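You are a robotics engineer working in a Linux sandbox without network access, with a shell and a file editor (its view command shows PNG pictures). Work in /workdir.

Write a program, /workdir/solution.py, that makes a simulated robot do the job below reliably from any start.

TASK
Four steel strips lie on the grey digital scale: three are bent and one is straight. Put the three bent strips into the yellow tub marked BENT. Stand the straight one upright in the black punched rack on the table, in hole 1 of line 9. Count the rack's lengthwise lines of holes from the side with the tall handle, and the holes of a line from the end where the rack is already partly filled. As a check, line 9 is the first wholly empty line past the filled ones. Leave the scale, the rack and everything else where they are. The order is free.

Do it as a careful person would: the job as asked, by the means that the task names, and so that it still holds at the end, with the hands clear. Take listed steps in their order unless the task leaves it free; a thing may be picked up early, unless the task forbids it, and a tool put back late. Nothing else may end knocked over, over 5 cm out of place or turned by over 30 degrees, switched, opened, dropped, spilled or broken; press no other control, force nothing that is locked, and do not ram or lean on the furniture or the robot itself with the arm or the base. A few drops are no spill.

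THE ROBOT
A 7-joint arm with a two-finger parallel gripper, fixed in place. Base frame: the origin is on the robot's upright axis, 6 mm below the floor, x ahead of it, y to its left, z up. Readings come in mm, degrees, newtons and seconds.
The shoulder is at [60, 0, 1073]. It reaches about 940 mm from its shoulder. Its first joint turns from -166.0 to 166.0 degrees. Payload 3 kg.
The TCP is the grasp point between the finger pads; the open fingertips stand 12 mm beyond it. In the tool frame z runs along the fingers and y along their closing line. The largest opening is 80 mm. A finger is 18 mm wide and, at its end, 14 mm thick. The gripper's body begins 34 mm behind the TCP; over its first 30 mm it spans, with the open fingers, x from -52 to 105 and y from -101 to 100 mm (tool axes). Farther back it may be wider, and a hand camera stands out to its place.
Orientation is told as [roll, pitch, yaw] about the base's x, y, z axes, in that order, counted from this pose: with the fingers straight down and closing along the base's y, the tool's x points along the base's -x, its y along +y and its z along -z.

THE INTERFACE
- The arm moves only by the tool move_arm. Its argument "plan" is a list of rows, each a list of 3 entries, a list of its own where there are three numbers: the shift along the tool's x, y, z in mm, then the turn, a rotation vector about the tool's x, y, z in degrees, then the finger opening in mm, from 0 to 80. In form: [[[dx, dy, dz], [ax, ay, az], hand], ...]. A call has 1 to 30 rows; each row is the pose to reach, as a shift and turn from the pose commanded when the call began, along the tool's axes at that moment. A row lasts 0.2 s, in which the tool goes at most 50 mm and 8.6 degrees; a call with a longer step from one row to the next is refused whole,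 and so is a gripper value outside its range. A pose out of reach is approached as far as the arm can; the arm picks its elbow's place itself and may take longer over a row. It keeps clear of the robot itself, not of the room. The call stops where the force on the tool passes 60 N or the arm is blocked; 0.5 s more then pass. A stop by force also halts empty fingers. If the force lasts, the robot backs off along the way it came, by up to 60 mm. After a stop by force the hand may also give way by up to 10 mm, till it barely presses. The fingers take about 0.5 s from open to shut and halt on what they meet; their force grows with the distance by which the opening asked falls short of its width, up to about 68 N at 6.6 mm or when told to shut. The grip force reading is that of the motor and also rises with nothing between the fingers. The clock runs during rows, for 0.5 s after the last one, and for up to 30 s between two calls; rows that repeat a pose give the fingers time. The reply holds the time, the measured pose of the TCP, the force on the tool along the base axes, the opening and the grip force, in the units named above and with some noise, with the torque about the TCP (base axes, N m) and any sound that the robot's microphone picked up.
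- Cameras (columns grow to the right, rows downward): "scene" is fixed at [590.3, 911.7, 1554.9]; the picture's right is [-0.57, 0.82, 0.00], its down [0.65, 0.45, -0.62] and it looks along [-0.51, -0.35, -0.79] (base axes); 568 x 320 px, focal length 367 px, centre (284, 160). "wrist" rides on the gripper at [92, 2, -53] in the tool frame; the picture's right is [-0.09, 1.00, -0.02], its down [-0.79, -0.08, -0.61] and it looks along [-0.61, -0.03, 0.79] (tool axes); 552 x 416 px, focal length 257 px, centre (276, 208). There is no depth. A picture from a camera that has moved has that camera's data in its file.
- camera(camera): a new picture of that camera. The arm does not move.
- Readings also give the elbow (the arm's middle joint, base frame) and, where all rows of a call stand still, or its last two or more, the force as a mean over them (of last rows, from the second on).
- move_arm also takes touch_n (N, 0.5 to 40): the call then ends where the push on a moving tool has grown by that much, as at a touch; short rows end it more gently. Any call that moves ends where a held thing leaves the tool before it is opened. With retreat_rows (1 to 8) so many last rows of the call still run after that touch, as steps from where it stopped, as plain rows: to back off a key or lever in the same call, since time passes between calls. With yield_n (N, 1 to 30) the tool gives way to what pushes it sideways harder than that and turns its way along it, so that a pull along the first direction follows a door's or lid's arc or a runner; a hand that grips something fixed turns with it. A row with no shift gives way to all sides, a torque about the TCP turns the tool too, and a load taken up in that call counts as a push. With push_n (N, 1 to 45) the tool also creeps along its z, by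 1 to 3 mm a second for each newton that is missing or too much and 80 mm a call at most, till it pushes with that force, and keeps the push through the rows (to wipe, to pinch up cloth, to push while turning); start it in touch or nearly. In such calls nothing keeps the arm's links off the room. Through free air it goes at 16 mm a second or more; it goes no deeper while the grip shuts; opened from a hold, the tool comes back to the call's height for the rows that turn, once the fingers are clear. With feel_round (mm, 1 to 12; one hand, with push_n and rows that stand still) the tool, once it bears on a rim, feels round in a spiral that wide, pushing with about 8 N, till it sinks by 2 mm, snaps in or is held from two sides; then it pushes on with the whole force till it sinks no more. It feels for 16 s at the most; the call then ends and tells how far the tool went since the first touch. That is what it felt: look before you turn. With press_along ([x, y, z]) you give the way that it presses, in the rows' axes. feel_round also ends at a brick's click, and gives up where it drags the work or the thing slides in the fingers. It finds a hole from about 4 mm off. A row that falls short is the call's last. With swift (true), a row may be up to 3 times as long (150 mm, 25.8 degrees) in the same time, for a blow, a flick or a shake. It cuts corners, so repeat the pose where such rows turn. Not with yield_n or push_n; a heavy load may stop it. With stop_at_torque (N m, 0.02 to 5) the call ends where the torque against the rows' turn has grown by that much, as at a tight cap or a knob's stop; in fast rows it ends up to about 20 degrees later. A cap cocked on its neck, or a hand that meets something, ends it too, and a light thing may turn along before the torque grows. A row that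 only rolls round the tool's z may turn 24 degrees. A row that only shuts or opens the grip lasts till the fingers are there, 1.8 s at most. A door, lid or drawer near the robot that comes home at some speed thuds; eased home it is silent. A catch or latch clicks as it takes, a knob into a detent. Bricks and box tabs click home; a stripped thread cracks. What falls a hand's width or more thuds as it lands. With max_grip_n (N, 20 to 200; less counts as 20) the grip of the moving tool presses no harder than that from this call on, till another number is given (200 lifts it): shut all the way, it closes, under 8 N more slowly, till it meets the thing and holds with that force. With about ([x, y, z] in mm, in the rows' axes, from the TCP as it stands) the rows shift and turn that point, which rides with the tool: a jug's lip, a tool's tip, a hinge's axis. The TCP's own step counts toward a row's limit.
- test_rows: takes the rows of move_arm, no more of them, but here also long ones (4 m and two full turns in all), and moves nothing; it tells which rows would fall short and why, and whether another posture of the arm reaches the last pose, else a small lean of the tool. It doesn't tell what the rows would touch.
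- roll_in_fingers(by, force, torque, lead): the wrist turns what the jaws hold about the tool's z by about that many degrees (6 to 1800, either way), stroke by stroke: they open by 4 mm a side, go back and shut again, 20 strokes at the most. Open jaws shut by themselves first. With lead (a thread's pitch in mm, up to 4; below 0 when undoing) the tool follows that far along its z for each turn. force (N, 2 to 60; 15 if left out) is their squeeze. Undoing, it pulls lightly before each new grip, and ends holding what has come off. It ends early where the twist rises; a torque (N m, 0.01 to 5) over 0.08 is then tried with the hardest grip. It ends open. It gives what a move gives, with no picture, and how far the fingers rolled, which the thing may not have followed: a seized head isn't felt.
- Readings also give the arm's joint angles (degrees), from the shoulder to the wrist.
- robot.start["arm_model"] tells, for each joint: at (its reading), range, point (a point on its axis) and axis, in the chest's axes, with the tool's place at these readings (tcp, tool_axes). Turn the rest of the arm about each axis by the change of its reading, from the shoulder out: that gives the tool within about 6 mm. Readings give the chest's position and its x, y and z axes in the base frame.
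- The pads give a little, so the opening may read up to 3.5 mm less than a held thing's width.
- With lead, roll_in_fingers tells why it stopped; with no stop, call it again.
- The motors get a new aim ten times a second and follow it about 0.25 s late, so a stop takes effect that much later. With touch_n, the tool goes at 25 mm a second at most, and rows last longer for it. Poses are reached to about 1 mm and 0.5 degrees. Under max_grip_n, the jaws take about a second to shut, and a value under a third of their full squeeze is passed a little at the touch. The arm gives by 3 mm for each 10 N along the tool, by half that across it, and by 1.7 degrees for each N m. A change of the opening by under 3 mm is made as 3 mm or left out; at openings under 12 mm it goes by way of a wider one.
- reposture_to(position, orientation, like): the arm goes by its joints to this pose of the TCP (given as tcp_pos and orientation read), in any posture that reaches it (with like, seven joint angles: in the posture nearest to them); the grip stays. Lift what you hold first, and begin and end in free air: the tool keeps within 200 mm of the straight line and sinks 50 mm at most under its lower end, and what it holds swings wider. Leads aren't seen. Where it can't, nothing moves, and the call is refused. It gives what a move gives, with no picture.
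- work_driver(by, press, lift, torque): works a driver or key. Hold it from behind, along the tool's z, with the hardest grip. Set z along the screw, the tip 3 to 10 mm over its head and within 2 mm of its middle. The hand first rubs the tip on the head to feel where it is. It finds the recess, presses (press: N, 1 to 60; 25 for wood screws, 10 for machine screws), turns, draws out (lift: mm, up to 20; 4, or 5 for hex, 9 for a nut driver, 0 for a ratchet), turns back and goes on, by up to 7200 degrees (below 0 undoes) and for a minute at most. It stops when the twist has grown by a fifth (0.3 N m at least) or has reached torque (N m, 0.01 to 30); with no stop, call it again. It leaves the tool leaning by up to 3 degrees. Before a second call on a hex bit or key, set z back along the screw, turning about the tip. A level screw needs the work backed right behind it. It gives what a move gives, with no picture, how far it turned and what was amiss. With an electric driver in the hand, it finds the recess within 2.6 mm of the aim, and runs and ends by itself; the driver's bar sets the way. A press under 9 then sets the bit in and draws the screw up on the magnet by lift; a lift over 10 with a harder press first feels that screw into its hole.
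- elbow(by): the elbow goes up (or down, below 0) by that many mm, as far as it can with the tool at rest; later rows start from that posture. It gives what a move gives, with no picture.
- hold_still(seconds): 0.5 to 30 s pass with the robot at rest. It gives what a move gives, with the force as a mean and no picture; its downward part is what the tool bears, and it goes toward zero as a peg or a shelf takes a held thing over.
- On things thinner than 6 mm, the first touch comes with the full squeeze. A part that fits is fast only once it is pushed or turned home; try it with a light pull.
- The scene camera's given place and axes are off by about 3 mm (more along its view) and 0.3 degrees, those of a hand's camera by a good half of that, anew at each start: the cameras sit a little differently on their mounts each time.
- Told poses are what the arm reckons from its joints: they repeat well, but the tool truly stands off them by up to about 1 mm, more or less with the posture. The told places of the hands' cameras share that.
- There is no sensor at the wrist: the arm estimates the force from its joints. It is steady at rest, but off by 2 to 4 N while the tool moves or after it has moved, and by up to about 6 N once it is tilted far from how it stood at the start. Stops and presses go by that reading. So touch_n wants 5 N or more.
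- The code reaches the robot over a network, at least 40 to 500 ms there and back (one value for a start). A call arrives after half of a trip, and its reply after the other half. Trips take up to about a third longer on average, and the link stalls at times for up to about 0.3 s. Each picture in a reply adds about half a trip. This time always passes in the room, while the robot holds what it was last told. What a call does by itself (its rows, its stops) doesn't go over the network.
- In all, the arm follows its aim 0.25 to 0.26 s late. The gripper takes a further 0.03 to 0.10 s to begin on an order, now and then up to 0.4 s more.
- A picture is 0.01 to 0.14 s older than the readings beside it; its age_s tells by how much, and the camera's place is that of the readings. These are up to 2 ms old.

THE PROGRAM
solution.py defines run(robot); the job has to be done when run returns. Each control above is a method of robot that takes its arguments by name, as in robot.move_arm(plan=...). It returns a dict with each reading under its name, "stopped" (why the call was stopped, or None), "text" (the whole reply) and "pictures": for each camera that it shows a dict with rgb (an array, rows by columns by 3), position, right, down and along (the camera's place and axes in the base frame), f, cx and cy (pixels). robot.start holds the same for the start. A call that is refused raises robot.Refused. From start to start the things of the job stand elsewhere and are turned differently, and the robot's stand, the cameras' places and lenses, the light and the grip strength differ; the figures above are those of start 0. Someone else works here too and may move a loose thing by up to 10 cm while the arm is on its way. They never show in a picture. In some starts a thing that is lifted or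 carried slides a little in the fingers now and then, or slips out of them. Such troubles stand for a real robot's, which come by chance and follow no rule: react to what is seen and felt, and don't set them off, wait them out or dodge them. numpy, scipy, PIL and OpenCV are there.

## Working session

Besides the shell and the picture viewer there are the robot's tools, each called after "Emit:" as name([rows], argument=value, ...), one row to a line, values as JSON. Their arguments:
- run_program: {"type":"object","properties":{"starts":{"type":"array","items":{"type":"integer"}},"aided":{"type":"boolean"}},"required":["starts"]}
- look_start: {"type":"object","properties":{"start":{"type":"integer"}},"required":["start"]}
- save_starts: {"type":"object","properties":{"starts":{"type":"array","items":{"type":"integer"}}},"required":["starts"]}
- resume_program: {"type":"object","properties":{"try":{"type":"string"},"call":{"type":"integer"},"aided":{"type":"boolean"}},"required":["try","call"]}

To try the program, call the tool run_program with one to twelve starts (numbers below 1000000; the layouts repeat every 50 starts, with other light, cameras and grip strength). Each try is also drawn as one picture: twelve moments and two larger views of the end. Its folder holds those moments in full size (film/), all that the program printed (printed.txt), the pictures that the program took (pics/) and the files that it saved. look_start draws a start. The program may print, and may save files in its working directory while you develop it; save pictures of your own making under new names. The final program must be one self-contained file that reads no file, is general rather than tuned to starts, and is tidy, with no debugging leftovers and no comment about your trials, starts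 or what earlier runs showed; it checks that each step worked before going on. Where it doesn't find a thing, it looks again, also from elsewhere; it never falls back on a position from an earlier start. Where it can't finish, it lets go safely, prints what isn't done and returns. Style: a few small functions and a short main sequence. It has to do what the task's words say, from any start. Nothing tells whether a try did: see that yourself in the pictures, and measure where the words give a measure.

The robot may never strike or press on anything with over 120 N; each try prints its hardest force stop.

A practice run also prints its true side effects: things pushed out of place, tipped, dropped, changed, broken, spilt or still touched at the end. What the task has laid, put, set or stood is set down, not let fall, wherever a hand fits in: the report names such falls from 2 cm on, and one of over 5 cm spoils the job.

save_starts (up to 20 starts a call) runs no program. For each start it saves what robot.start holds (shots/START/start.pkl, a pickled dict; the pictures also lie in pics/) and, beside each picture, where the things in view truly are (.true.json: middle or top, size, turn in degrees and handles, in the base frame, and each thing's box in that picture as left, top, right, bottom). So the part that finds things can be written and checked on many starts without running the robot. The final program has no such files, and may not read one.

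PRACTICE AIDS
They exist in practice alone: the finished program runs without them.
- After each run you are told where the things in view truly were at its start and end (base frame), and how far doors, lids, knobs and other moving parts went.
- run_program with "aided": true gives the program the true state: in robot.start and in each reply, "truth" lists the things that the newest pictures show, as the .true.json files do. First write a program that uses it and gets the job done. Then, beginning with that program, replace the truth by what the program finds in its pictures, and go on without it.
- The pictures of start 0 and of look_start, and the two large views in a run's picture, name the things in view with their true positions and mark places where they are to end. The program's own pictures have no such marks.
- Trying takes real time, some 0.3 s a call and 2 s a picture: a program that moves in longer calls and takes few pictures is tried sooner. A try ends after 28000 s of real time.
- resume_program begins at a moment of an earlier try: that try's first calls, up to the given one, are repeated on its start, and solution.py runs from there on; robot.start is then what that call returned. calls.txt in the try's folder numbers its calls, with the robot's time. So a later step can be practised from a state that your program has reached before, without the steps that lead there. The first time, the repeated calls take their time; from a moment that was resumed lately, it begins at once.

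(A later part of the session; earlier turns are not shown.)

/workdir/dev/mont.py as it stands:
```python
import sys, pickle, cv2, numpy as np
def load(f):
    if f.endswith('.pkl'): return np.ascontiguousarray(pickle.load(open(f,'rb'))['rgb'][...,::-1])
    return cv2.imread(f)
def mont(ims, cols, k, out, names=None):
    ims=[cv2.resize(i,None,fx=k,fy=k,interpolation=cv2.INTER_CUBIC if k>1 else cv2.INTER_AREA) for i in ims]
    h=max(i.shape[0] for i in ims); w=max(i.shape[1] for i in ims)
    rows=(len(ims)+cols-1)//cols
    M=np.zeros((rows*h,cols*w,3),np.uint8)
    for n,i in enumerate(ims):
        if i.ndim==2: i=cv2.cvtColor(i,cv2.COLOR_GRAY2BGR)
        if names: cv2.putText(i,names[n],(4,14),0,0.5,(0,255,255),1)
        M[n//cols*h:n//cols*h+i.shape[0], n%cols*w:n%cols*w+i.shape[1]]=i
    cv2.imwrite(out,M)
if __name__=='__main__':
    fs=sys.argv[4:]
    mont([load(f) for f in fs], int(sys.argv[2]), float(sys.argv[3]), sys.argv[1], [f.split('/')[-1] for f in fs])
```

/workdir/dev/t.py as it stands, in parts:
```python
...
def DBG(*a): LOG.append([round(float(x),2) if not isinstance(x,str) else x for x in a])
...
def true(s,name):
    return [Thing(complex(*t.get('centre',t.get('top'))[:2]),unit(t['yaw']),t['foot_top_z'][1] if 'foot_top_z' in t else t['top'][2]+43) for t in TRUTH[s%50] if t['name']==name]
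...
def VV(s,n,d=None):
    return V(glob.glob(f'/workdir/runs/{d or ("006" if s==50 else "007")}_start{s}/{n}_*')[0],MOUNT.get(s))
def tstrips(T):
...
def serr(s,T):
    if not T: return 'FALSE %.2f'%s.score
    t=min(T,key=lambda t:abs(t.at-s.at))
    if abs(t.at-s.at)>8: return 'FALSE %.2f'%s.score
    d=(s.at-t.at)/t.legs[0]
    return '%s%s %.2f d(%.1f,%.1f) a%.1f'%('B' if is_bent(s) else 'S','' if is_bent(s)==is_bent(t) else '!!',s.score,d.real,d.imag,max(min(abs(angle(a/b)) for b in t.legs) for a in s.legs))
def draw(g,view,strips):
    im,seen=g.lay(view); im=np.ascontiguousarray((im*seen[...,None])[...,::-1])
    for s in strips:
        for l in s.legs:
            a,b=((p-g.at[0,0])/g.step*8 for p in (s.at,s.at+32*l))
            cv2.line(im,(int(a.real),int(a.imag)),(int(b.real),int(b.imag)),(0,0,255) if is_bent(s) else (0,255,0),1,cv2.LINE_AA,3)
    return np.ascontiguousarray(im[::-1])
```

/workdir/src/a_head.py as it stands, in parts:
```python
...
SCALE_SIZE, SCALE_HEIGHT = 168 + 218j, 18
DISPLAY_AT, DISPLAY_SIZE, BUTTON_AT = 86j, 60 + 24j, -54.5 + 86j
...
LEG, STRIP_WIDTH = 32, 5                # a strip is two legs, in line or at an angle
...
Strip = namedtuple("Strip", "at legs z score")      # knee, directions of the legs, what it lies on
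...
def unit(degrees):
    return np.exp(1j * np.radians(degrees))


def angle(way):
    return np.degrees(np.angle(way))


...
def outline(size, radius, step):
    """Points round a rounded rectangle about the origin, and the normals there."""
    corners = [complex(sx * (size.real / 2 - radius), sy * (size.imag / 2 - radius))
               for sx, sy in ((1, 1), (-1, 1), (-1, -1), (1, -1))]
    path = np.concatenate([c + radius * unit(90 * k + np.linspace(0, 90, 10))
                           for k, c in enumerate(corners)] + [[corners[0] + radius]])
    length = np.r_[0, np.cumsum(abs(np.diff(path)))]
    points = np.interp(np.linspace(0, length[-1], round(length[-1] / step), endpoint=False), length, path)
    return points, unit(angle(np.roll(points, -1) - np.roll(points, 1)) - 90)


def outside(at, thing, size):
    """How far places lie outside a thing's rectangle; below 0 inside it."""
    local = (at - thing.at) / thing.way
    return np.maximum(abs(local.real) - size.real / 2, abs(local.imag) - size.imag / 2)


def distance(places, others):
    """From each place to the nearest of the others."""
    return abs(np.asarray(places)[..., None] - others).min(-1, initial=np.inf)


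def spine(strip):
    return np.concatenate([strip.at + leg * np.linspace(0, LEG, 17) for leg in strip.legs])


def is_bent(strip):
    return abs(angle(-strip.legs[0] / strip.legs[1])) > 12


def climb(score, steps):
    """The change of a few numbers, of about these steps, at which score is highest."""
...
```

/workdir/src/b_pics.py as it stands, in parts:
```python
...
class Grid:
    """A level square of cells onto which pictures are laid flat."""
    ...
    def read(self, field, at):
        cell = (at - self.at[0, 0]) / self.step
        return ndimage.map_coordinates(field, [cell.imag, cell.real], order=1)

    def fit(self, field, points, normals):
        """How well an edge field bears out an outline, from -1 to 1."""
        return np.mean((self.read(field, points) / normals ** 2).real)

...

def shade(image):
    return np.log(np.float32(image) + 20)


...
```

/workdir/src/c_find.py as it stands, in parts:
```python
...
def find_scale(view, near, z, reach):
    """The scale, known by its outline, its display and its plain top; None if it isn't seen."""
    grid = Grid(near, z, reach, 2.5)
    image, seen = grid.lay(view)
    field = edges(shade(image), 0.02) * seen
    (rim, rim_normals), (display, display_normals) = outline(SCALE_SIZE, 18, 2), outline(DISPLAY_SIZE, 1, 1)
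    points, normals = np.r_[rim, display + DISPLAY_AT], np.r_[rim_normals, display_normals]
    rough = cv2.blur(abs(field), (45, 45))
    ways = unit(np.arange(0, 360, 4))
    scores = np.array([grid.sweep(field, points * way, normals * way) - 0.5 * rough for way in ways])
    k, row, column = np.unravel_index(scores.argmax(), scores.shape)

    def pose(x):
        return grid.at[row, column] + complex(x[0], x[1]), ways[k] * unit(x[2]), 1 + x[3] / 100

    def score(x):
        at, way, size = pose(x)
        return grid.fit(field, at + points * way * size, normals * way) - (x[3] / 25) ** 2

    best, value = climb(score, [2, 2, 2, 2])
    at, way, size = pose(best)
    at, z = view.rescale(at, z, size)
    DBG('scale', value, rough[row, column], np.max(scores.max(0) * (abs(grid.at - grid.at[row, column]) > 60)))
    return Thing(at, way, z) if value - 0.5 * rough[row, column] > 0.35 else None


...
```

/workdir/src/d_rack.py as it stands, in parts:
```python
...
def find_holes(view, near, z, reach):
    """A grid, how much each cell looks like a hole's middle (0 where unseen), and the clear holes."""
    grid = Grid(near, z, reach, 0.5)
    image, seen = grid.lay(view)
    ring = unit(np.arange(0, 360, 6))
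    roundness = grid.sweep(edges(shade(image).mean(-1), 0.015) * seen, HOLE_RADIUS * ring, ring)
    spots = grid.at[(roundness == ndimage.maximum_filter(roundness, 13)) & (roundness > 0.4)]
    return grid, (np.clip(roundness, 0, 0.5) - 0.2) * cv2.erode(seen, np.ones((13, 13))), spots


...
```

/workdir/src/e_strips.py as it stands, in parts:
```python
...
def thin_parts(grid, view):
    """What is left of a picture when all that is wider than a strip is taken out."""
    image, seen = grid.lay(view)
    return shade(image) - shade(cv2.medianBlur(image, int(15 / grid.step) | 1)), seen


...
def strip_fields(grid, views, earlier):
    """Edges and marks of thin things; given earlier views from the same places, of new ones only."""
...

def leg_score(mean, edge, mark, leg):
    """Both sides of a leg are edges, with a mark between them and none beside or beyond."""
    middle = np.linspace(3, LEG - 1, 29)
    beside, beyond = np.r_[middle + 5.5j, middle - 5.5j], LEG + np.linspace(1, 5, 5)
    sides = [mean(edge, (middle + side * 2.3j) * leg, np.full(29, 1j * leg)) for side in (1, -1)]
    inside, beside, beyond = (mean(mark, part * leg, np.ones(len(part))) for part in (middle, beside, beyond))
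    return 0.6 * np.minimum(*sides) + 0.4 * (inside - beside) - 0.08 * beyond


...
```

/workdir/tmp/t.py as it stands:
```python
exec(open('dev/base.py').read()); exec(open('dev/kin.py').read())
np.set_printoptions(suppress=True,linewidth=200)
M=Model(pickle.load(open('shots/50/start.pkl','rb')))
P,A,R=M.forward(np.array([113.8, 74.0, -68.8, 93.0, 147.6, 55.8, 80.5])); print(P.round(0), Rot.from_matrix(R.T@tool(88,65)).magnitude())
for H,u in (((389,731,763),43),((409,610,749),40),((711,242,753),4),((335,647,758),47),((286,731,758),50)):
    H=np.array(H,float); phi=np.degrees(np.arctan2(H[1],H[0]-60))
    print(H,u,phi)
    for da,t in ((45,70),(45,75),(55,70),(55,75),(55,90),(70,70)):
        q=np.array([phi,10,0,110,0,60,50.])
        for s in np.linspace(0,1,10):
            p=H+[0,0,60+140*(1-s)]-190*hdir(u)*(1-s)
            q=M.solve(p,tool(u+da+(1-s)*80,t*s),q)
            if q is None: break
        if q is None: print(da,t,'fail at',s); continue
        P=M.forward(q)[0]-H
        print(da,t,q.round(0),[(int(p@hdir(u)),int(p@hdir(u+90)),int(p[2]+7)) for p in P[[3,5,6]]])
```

View /workdir/tmp/a.png

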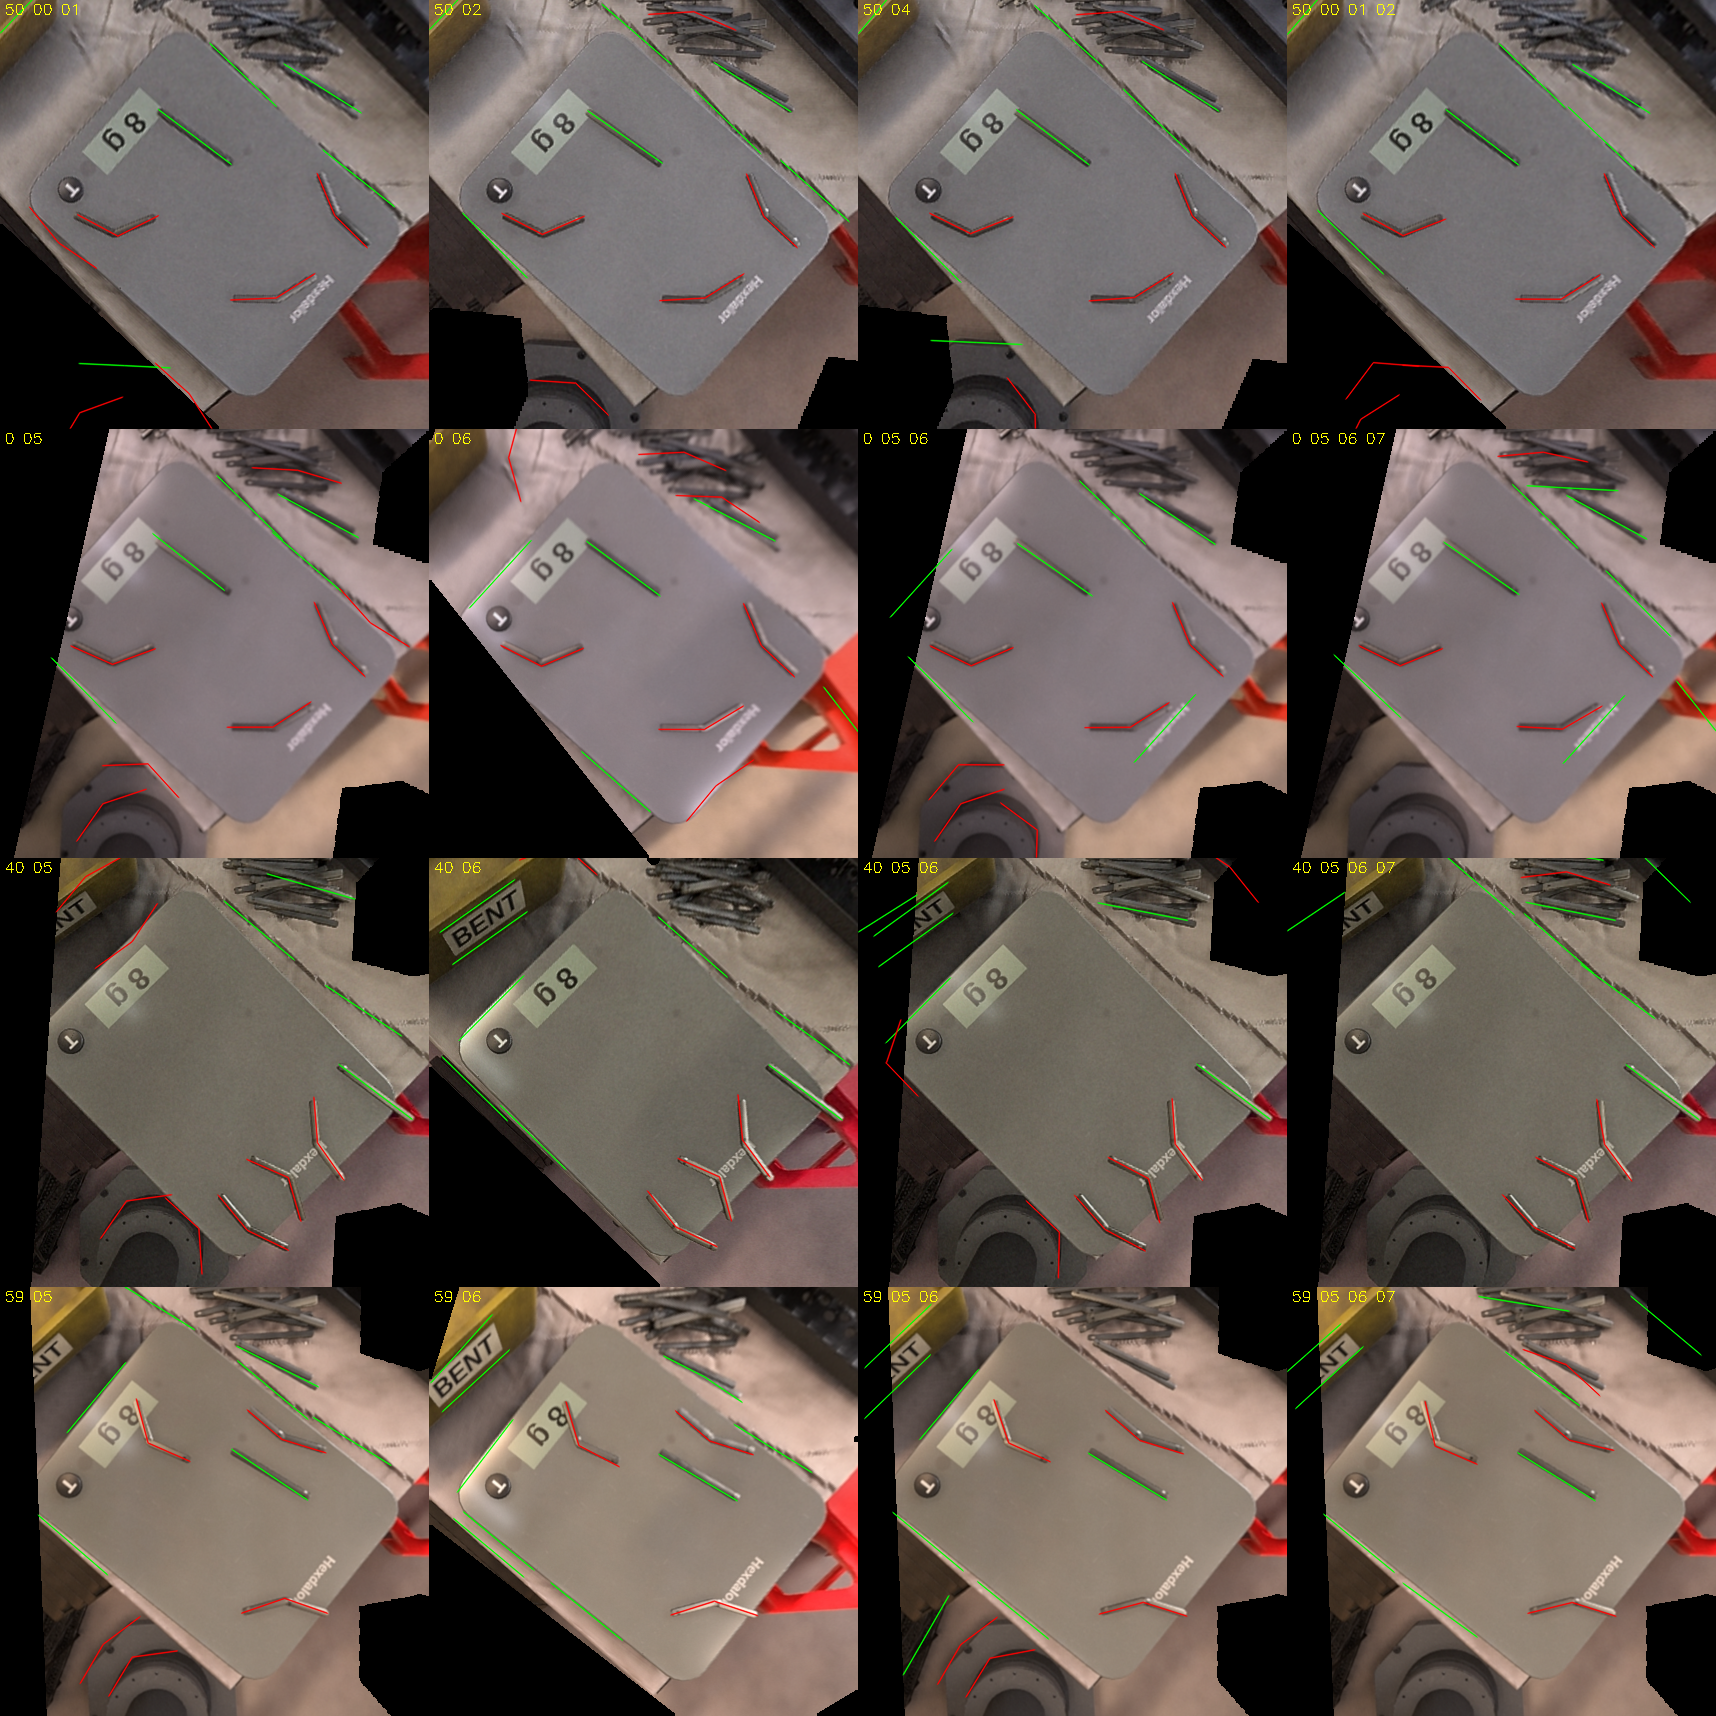

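```bash
cd /workdir && python3 - <<'EOF'
import re
def sub(f,a,b,n=1):
    s=open(f).read(); assert s.count(a)>=1,(f,a); open(f,'w').write(s.replace(a,b))
sub('src/a_head.py','''    """Points round a rounded rectangle about the origin, and the normals there."""''','''    """Points round a rounded rectangle about the origin, and the edges there (see edges)."""''')
sub('src/a_head.py','''    return points, unit(angle(np.roll(points, -1) - np.roll(points, 1)) - 90)''','''    return points, -unit(2 * angle(np.roll(points, -1) - np.roll(points, 1)))''')
s=open('src/b_pics.py').read()
old=s[s.index('    def fit(self'):s.index('def shade')]
new='''    def fit(self, field, points, values):
        """How well a field bears out a figure, given as the values expected at its points."""
        return np.mean((self.read(field, points) * np.conj(values)).real)

    def sweep(self, field, points, values):
        """The same as fit, with the figure's origin on each cell in turn."""
        cells = points / self.step
        reach = int(max(abs(cells.real).max(), abs(cells.imag).max())) + 1
        ticks = np.arange(-reach, reach + 1)[:, None]
        rows, columns = (np.maximum(0, 1 - abs(ticks - part)) for part in (cells.imag, cells.real))
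        kernel = (rows * values) @ columns.T / len(points)
        return sum(cv2.filter2D(np.float32(part(field)), -1, np.float32(part(kernel)), borderType=cv2.BORDER_CONSTANT)
                   for part in (np.real, np.imag) if part(kernel).any())


'''
open('src/b_pics.py','w').write(s.replace(old,new))
sub('src/c_find.py','''    (rim, rim_normals), (display, display_normals) = outline(SCALE_SIZE, 18, 2), outline(DISPLAY_SIZE, 1, 1)
    points, normals = np.r_[rim, display + DISPLAY_AT], np.r_[rim_normals, display_normals]''','''    (rim, rim_edges), (display, display_edges) = outline(SCALE_SIZE, 18, 2), outline(DISPLAY_SIZE, 1, 1)
    points, values = np.r_[rim, display + DISPLAY_AT], np.r_[rim_edges, display_edges]''')
sub('src/c_find.py','normals * way','values * way ** 2')
sub('src/d_rack.py','HOLE_RADIUS * ring, ring)','HOLE_RADIUS * ring, ring ** 2)')
s=open('src/e_strips.py').read()
old=s[s.index('def leg_score'):]
new='''def leg_score(fit, edge, mark, leg):
    """Both sides of a leg are edges, with a mark between them and none beside or beyond."""
    middle = np.linspace(3, LEG - 1, 29)
    sides = [fit(edge, (middle + side * 2.5j) * leg, -leg ** 2) for side in (1, -1)]
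    around = np.r_[middle + 1j, middle - 1j, middle + 6j, middle - 6j, LEG + np.linspace(1, 6, 12)]
    return 0.6 * np.minimum(*sides) + 0.9 * fit(mark, around * leg, np.where(np.arange(len(around)) < 58, 1, -1))


def refine_strip(grid, fields, strip):
    def model(x):
        bend = x[3] * is_bent(strip)
        return strip.at + complex(x[0], x[1]), (strip.legs[0] * unit(x[2]), strip.legs[1] * unit(x[2] + bend))

    def scores(x):
        at, legs = model(x)
        return [leg_score(lambda field, points, values: grid.fit(field, at + points, values), *fields, leg)
                for leg in legs]

    best = climb(lambda x: sum(scores(x)), [1, 1, 2, 2])[0]
    return Strip(*model(best), strip.z, min(scores(best)))


def find_strips(views, near, z, reach, allowed, earlier=None):
    """The strips that lie at this height on the allowed places near one, the clearest first."""
    grid = Grid(near, z + 1.5, reach + LEG, 1)
    fields = strip_fields(grid, views, earlier)
    ways = unit(np.arange(0, 360, 5))
    legs = np.array([leg_score(grid.sweep, *fields, way) for way in ways])
    turns = [(180 + bend) // 5 for bend in (0, *range(20, 65, 5))]
    scores = np.max([np.minimum(legs, np.roll(legs, turn, 0)).max(0) for turn in turns], 0) * allowed(grid.at)
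    strips = []
    while scores.max() > 0.2 and len(strips) < 8:
        row, column = np.unravel_index(scores.argmax(), scores.shape)
        here = legs[:, row, column]
        k, turn = max(product(range(len(ways)), turns), key=lambda p: min(here[p[0]], here[p[0] - p[1]]))
        strip = refine_strip(grid, fields, Strip(grid.at[row, column], (ways[k], ways[k - turn]), z, 0))
        scores[distance(grid.at, spine(strip)) < 6] = scores[row, column] = 0
        if allowed(strip.at) and all(np.mean(distance(spine(strip), spine(other)) < 4) < 0.25 for other in strips):
            strips.append(strip)
    DBG('strips', *[f'{"SB"[int(is_bent(s))]}{s.score:.2f}@{s.at:.0f}' for s in strips])
    return sorted(strips, key=lambda strip: -strip.score)


'''
open('src/e_strips.py','w').write(s.replace(old,new))
EOF
cat > tmp/t5.py <<'EOF'
exec(open('dev/t.py').read())
for s,nss in ((50,'00 01,02,04,00 01 02'),(0,'05,06,05 06,05 06 07,08,14,20,26,27'),(40,'05,06,05 06,05 06 07,08,14,20,26,27'),(59,'05,06,05 06,05 06 07,08,14,20,26,27')):
    sc=true(s,'digital scale')[0]
    sc=find_scale(VV(s,'06' if s!=50 else '00'),sc.at,sc.z,200)._replace(z=sc.z)
    for ns in nss.split(','):
        vs=[VV(s,n) for n in ns.split()]; t=time.time(); T=tstrips(vs[0].picture['truth'])
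        S=find_strips(vs,sc.at,sc.z,125,lambda at: outside(at,sc,SCALE_SIZE)<-4)
        print(s,ns,len(T),[serr(x,T) for x in S],round(time.time()-t,1))
EOF
python3 tmp/t5.py; grep -v '^go\|^snap' runs/007_start59/printed.txt | cut -c1-260 | head -40
```

```text
50 00 01 4 ['B 0.83 d(-1.0,-0.7) a2.2', 'S 0.77 d(-0.1,0.6) a0.2', 'B 0.71 d(0.9,-1.0) a2.2', 'B 0.64 d(-0.1,1.5) a2.2', 'FALSE 0.39', 'FALSE 0.25', 'FALSE 0.24'] 15.0
50 02 4 ['B 0.76 d(-0.7,-0.9) a1.5', 'B 0.76 d(-0.2,0.7) a1.0', 'S 0.71 d(0.7,0.5) a0.2', 'B 0.58 d(-1.2,1.3) a7.3', 'FALSE 0.29'] 14.2
50 04 4 ['B 0.78 d(-0.2,0.8) a1.0', 'B 0.74 d(-0.9,-1.0) a1.5', 'S 0.72 d(0.1,0.4) a0.1', 'B 0.51 d(0.3,0.9) a6.5', 'FALSE 0.41', 'FALSE 0.27', 'FALSE 0.27'] 17.2
50 00 01 02 4 ['B 0.81 d(-0.9,-0.8) a2.1', 'S 0.76 d(0.6,0.5) a0.2', 'B 0.71 d(0.1,1.7) a2.4', 'B 0.64 d(0.1,1.7) a3.3', 'FALSE 0.39'] 17.4
0 05 4 ['B 0.81 d(-2.7,-1.8) a2.1', 'B 0.75 d(-0.5,2.8) a2.8', 'B 0.70 d(1.7,-0.4) a0.9', 'S 0.55 d(0.6,-0.6) a2.3', 'FALSE 0.35', 'FALSE 0.28', 'FALSE 0.25'] 18.7
0 06 4 ['B 0.88 d(-2.1,-2.3) a1.7', 'S 0.82 d(-0.0,-1.1) a1.7', 'B 0.63 d(-0.8,-1.4) a2.3', 'B 0.47 d(-1.3,2.7) a6.4', 'FALSE 0.44', 'FALSE 0.38', 'FALSE 0.26', 'FALSE 0.26'] 7.3
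0 05 06 4 ['B 0.82 d(-2.2,-2.1) a1.7', 'B 0.68 d(-1.3,-0.7) a1.2', 'B 0.64 d(-0.0,2.2) a3.3', 'S 0.63 d(0.4,-0.4) a1.4', 'FALSE 0.46', 'FALSE 0.40', 'FALSE 0.22'] 15.4
0 05 06 07 4 ['B 0.74 d(-1.9,-1.9) a1.8', 'B 0.66 d(-1.2,-0.4) a2.0', 'B 0.63 d(-0.8,0.7) a1.9', 'S 0.60 d(0.7,-0.6) a1.5', 'FALSE 0.22'] 8.7
0 08 4 ['B 0.86 d(0.2,0.1) a1.2', 'B 0.70 d(-0.6,0.0) a2.3', 'B 0.55 d(-0.5,-0.1) a1.7', 'FALSE 0.22', 'FALSE 0.15'] 20.6
0 14 4 ['S 0.71 d(-0.7,-3.3) a1.1', 'B 0.63 d(-2.0,3.9) a2.5', 'B 0.57 d(-1.0,-0.9) a2.4', 'FALSE 0.27', 'FALSE 0.19', 'FALSE 0.19'] 16.4
0 20 4 ['S 0.75 d(1.4,-0.8) a1.3', 'B 0.54 d(-1.1,0.8) a0.8', 'FALSE 0.44', 'FALSE 0.36'] 7.5
0 26 4 ['S 0.81 d(0.1,-1.7) a2.0', 'FALSE 0.42', 'FALSE 0.34', 'FALSE 0.26'] 8.3
0 27 4 ['S 0.52 d(-0.1,-0.0) a1.9', 'FALSE 0.24', 'FALSE 0.20'] 10.8
40 05 4 ['B 0.79 d(-0.9,-1.2) a3.2', 'B 0.72 d(1.9,1.6) a0.8', 'B 0.70 d(0.3,1.0) a7.9', 'S 0.58 d(1.0,0.3) a1.2', 'FALSE 0.44', 'FALSE 0.32', 'FALSE 0.30', 'FALSE 0.27'] 4.4
40 06 4 ['B 0.68 d(-0.7,-1.1) a4.9', 'S 0.66 d(0.3,-0.1) a0.1', 'B 0.63 d(-1.7,0.4) a2.3', 'B 0.61 d(1.9,-0.7) a5.8', 'FALSE 0.46', 'FALSE 0.37', 'FALSE 0.31', 'FALSE 0.25'] 7.7
40 05 06 4 ['B 0.67 d(-1.2,-1.6) a5.4', 'B 0.66 d(2.7,0.2) a0.7', 'B 0.62 d(0.2,0.9) a7.0', 'S 0.62 d(0.6,0.4) a1.8', 'FALSE 0.39', 'FALSE 0.37'] 7.1
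40 05 06 07 4 ['B 0.68 d(-0.7,0.1) a5.6', 'B 0.65 d(2.8,0.7) a0.9', 'B 0.56 d(-1.0,-0.4) a5.4', 'S 0.54 d(0.3,1.4) a4.0', 'FALSE 0.28', 'FALSE 0.26', 'FALSE 0.24', 'FALSE 0.20'] 5.2
40 08 4 ['S 0.76 d(1.0,1.4) a1.7', 'B 0.49 d(3.4,1.0) a4.6', 'B 0.49 d(-3.0,0.3) a8.5', 'B 0.48 d(-4.5,0.4) a4.3', 'FALSE 0.22'] 7.0
40 14 4 ['S 0.71 d(-0.2,0.8) a0.8', 'B 0.43 d(2.8,0.2) a6.2', 'B 0.40 d(-1.2,-0.7) a0.9', 'FALSE 0.38', 'FALSE 0.27', 'FALSE 0.22'] 6.1
40 20 4 ['S 0.78 d(0.4,1.6) a0.2', 'B 0.46 d(3.0,-2.0) a81.8', 'FALSE 0.26', 'FALSE 0.23'] 7.0
40 26 4 ['S 0.66 d(1.1,0.3) a2.3', 'FALSE 0.54', 'FALSE 0.36', 'FALSE 0.29', 'FALSE 0.26', 'FALSE 0.23', 'FALSE 0.22'] 9.3
40 27 4 ['S 0.61 d(1.0,1.5) a1.3', 'FALSE 0.37'] 2.9
59 05 4 ['B 0.79 d(-1.0,-1.0) a1.6', 'S 0.72 d(-1.6,-0.1) a1.0', 'B 0.65 d(1.2,1.5) a5.4', 'B 0.51 d(1.5,0.2) a2.0', 'FALSE 0.36', 'FALSE 0.36', 'FALSE 0.27', 'FALSE 0.25'] 9.5
59 06 4 ['S 0.86 d(-0.5,-3.1) a0.1', 'B 0.75 d(-1.4,-2.2) a1.8', 'B 0.69 d(0.4,0.8) a0.2', 'FALSE 0.53', 'B 0.43 d(-0.2,-2.8) a6.2', 'FALSE 0.42', 'FALSE 0.28', 'FALSE 0.24'] 9.3
59 05 06 4 ['S 0.76 d(-1.0,-1.1) a0.9', 'B 0.65 d(-0.9,-1.3) a2.4', 'B 0.62 d(0.7,1.6) a2.7', 'B 0.51 d(1.5,0.4) a2.7', 'FALSE 0.33'] 13.8
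59 05 06 07 4 ['S 0.74 d(-0.3,-1.8) a1.8', 'B 0.70 d(-1.0,-0.8) a2.6', 'B 0.58 d(1.6,1.6) a4.7', 'B 0.42 d(0.7,0.6) a1.7', 'FALSE 0.26', 'FALSE 0.24'] 13.2
59 08 4 ['S 0.74 d(1.1,-1.4) a1.0', 'B 0.60 d(0.0,-1.3) a1.5', 'B 0.59 d(-0.6,1.7) a4.8', 'FALSE 0.26', 'FALSE 0.22', 'FALSE 0.16'] 10.7
59 14 4 ['S 0.74 d(0.1,-0.6) a0.4', 'B 0.63 d(-1.1,-0.6) a2.5', 'B 0.43 d(1.6,-2.9) a5.9', 'FALSE 0.23'] 12.3
59 20 4 ['B 0.65 d(-0.5,-1.9) a3.7', 'S 0.61 d(1.8,-1.4) a1.9', 'FALSE 0.60', 'FALSE 0.30', 'FALSE 0.26'] 19.3
59 26 4 ['B 0.77 d(-0.7,-2.0) a1.3', 'S 0.74 d(0.3,-3.1) a6.4', 'FALSE 0.51', 'FALSE 0.39', 'FALSE 0.34', 'FALSE 0.33', 'FALSE 0.33', 'FALSE 0.29'] 7.2
59 27 4 ['S 0.64 d(0.9,-1.6) a0.0', 'B 0.54 d(3.1,-0.6) a3.9', 'FALSE 0.37', 'FALSE 0.23'] 6.3
    fallen strip [192.0, 616.0, 770.0] tool [ 4.4 25.7 19.2] -31.0 0 [769.0, 771.0]
    bent strip [202.0, 644.0, 770.0] tool [-0.4 -3.6 19.2] -29.0 0 [769.0, 771.0]
clock: 28.9
tcp_pos: [200.1, 640.9, 783.3]
orientation: [-0.2, 0.2, 151.0]
wrist_force: [-0.6, 0.1, 1.3]
wrist_torque: [-0.09, 0.04, -0.01]
gripper_width: 19.9
gripper_force: 0.0
joint angles: [59.3, 44.7, 19.7, 100.6, -22.8, 38.5, -59.3]
elbow: [177.9, 253.0, 1243.0]
joints allow a turn about the tool's z of: [220.0, -170.0]
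chest position: [0.1, -0.2, 1073.1]
chest axes: [[1.0, 0.0, 0.0], [0.0, 1.0, 0.0], [0.0, 0.0, 1.0]]
stopped in row 7: the force on the tool changed by as much as was asked; the commanded pose now lies on the row's line, as far along as the tool got
    fallen strip [193.0, 620.0, 770.0] tool [ 3.8 21.7 13.2] -32.0 0 [769.0, 771.0]
    bent strip [202.0, 644.0, 770.0] tool [ 0.1 -3.7 13.3] -29.0 0 [769.0, 771.0]
    bent strip [111.0, 642.0, 770.0] tool [-10.8  -6.   18.6] -48.0 0 [769.0, 771.0]
clock: 52.7
tcp_pos: [118.8, 632.2, 781.3]
orientation: [0.0, 0.2, 156.6]
wrist_force: [-0.8, 1.7, 0.4]
wrist_torque: [-0.12, -0.17, 0.02]
gripper_width: 19.9
gripper_force: 0.1
joint angles: [64.8, 42.4, 20.5, 105.7, -23.9, 36.2, -56.6]
elbow: [149.1, 257.1, 1254.0]
joints allow a turn about the tool's z of: [220.0, -170.0]
chest position: [0.1, -0.2, 1073.1]
chest axes: [[1.0, 0.0, 0.0], [0.0, 1.0, 0.0], [0.0, 0.0, 1.0]]
stopped in row 9: the force on the tool changed by as much as was asked; the commanded pose now lies on the row's line, as far along as the tool got
    bent strip [112.0, 641.0, 771.0] tool [-10.7  -5.6  10.7] -48.0 0 [769.0, 772.0]
    bent strip [111.0, 641.0, 833.0] tool [-10.5  -5.3  10.8] -48.0 0 [832.0, 834.0]
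clock: 59.4
tcp_pos: [59.6, 675.7, 843.7]
orientation: [0.1, -0.1, 101.5]
wrist_force: [0.1, 1.1, -1.1]
wrist_torque: [-0.09, 0.01, 0.05]
gripper_width: 0.0
gripper_force: 40.2
```

```bash
cd /workdir && uptime && ps aux --sort=-%cpu | head -5 && cat > tmp/t6.py <<'EOF'
exec(open('dev/t.py').read())
import cProfile,pstats
ims=[];names=[]
pr=cProfile.Profile(); pr.enable()
for s,ns in ((0,'05 06'),(40,'26'),(59,'20'),(59,'05 06')):
    sc=true(s,'digital scale')[0]
    sc=find_scale(VV(s,'06' if s!=50 else '00'),sc.at,sc.z,200)._replace(z=sc.z)
    vs=[VV(s,n) for n in ns.split()]
    S=find_strips(vs,sc.at,sc.z,125,lambda at: outside(at,sc,SCALE_SIZE)<-4)
    g=Grid(sc.at,sc.z+1.5,150,1); e,m=strip_fields(g,vs,None)
    ims+=[draw(g,vs[0],[x for x in S if x.score>.3]),np.uint8(abs(e)*255)[::-1].copy(),np.uint8(m*255)[::-1].copy(),np.uint8(np.clip(128+400*thin_parts(g,vs[0])[0],0,255))[::-1,:,::-1].copy()]
pr.disable(); pstats.Stats(pr).sort_stats('tottime').print_stats(6)
mont(ims,4,1.45,'tmp/a.png')
EOF
python3 tmp/t6.py | cut -c1-200
```

```text
 06:53:59 up  8:47,  0 users,  load average: 0.88, 0.98, 0.58
USER       PID %CPU %MEM    VSZ   RSS TTY      STAT START   TIME COMMAND
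root      2432  0.1  0.0      0     0 ?        I    06:44   0:01 [kdamond.0]
root         1  0.1  0.3  64788 12872 ?        S<Ll Jan04   0:48 /process_api --firecracker-init --addr 0.0.0.0:2024 --max-ws-buffer-size 32768 --block-local-connections --log-vsock-port 5002 --control-vsock-port 5001 --listen-vsock-port 2024 --tcp-readiness-only --auth-required
root      2168  0.0  0.0      0     0 ?        I    06:16   0:00 [kworker/1:0-virtio_vsock]
         78699464 function calls (77497742 primitive calls) in 85.731 seconds

   Ordered by: internal time
   List reduced from 298 to 6 due to restriction <6>

   ncalls  tottime  percall  cumtime  percall filename:lineno(function)
  1087611   11.645    0.000   11.645    0.000 {method 'reduce' of 'numpy.ufunc' objects}
     2152   11.061    0.005   11.061    0.005 {filter2D}
     1668    5.714    0.003   18.073    0.011 /workdir/src/a_head.py:66(distance)
   300524    5.483    0.000   58.778    0.000 /workdir/src/e_strips.py:27(leg_score)
```

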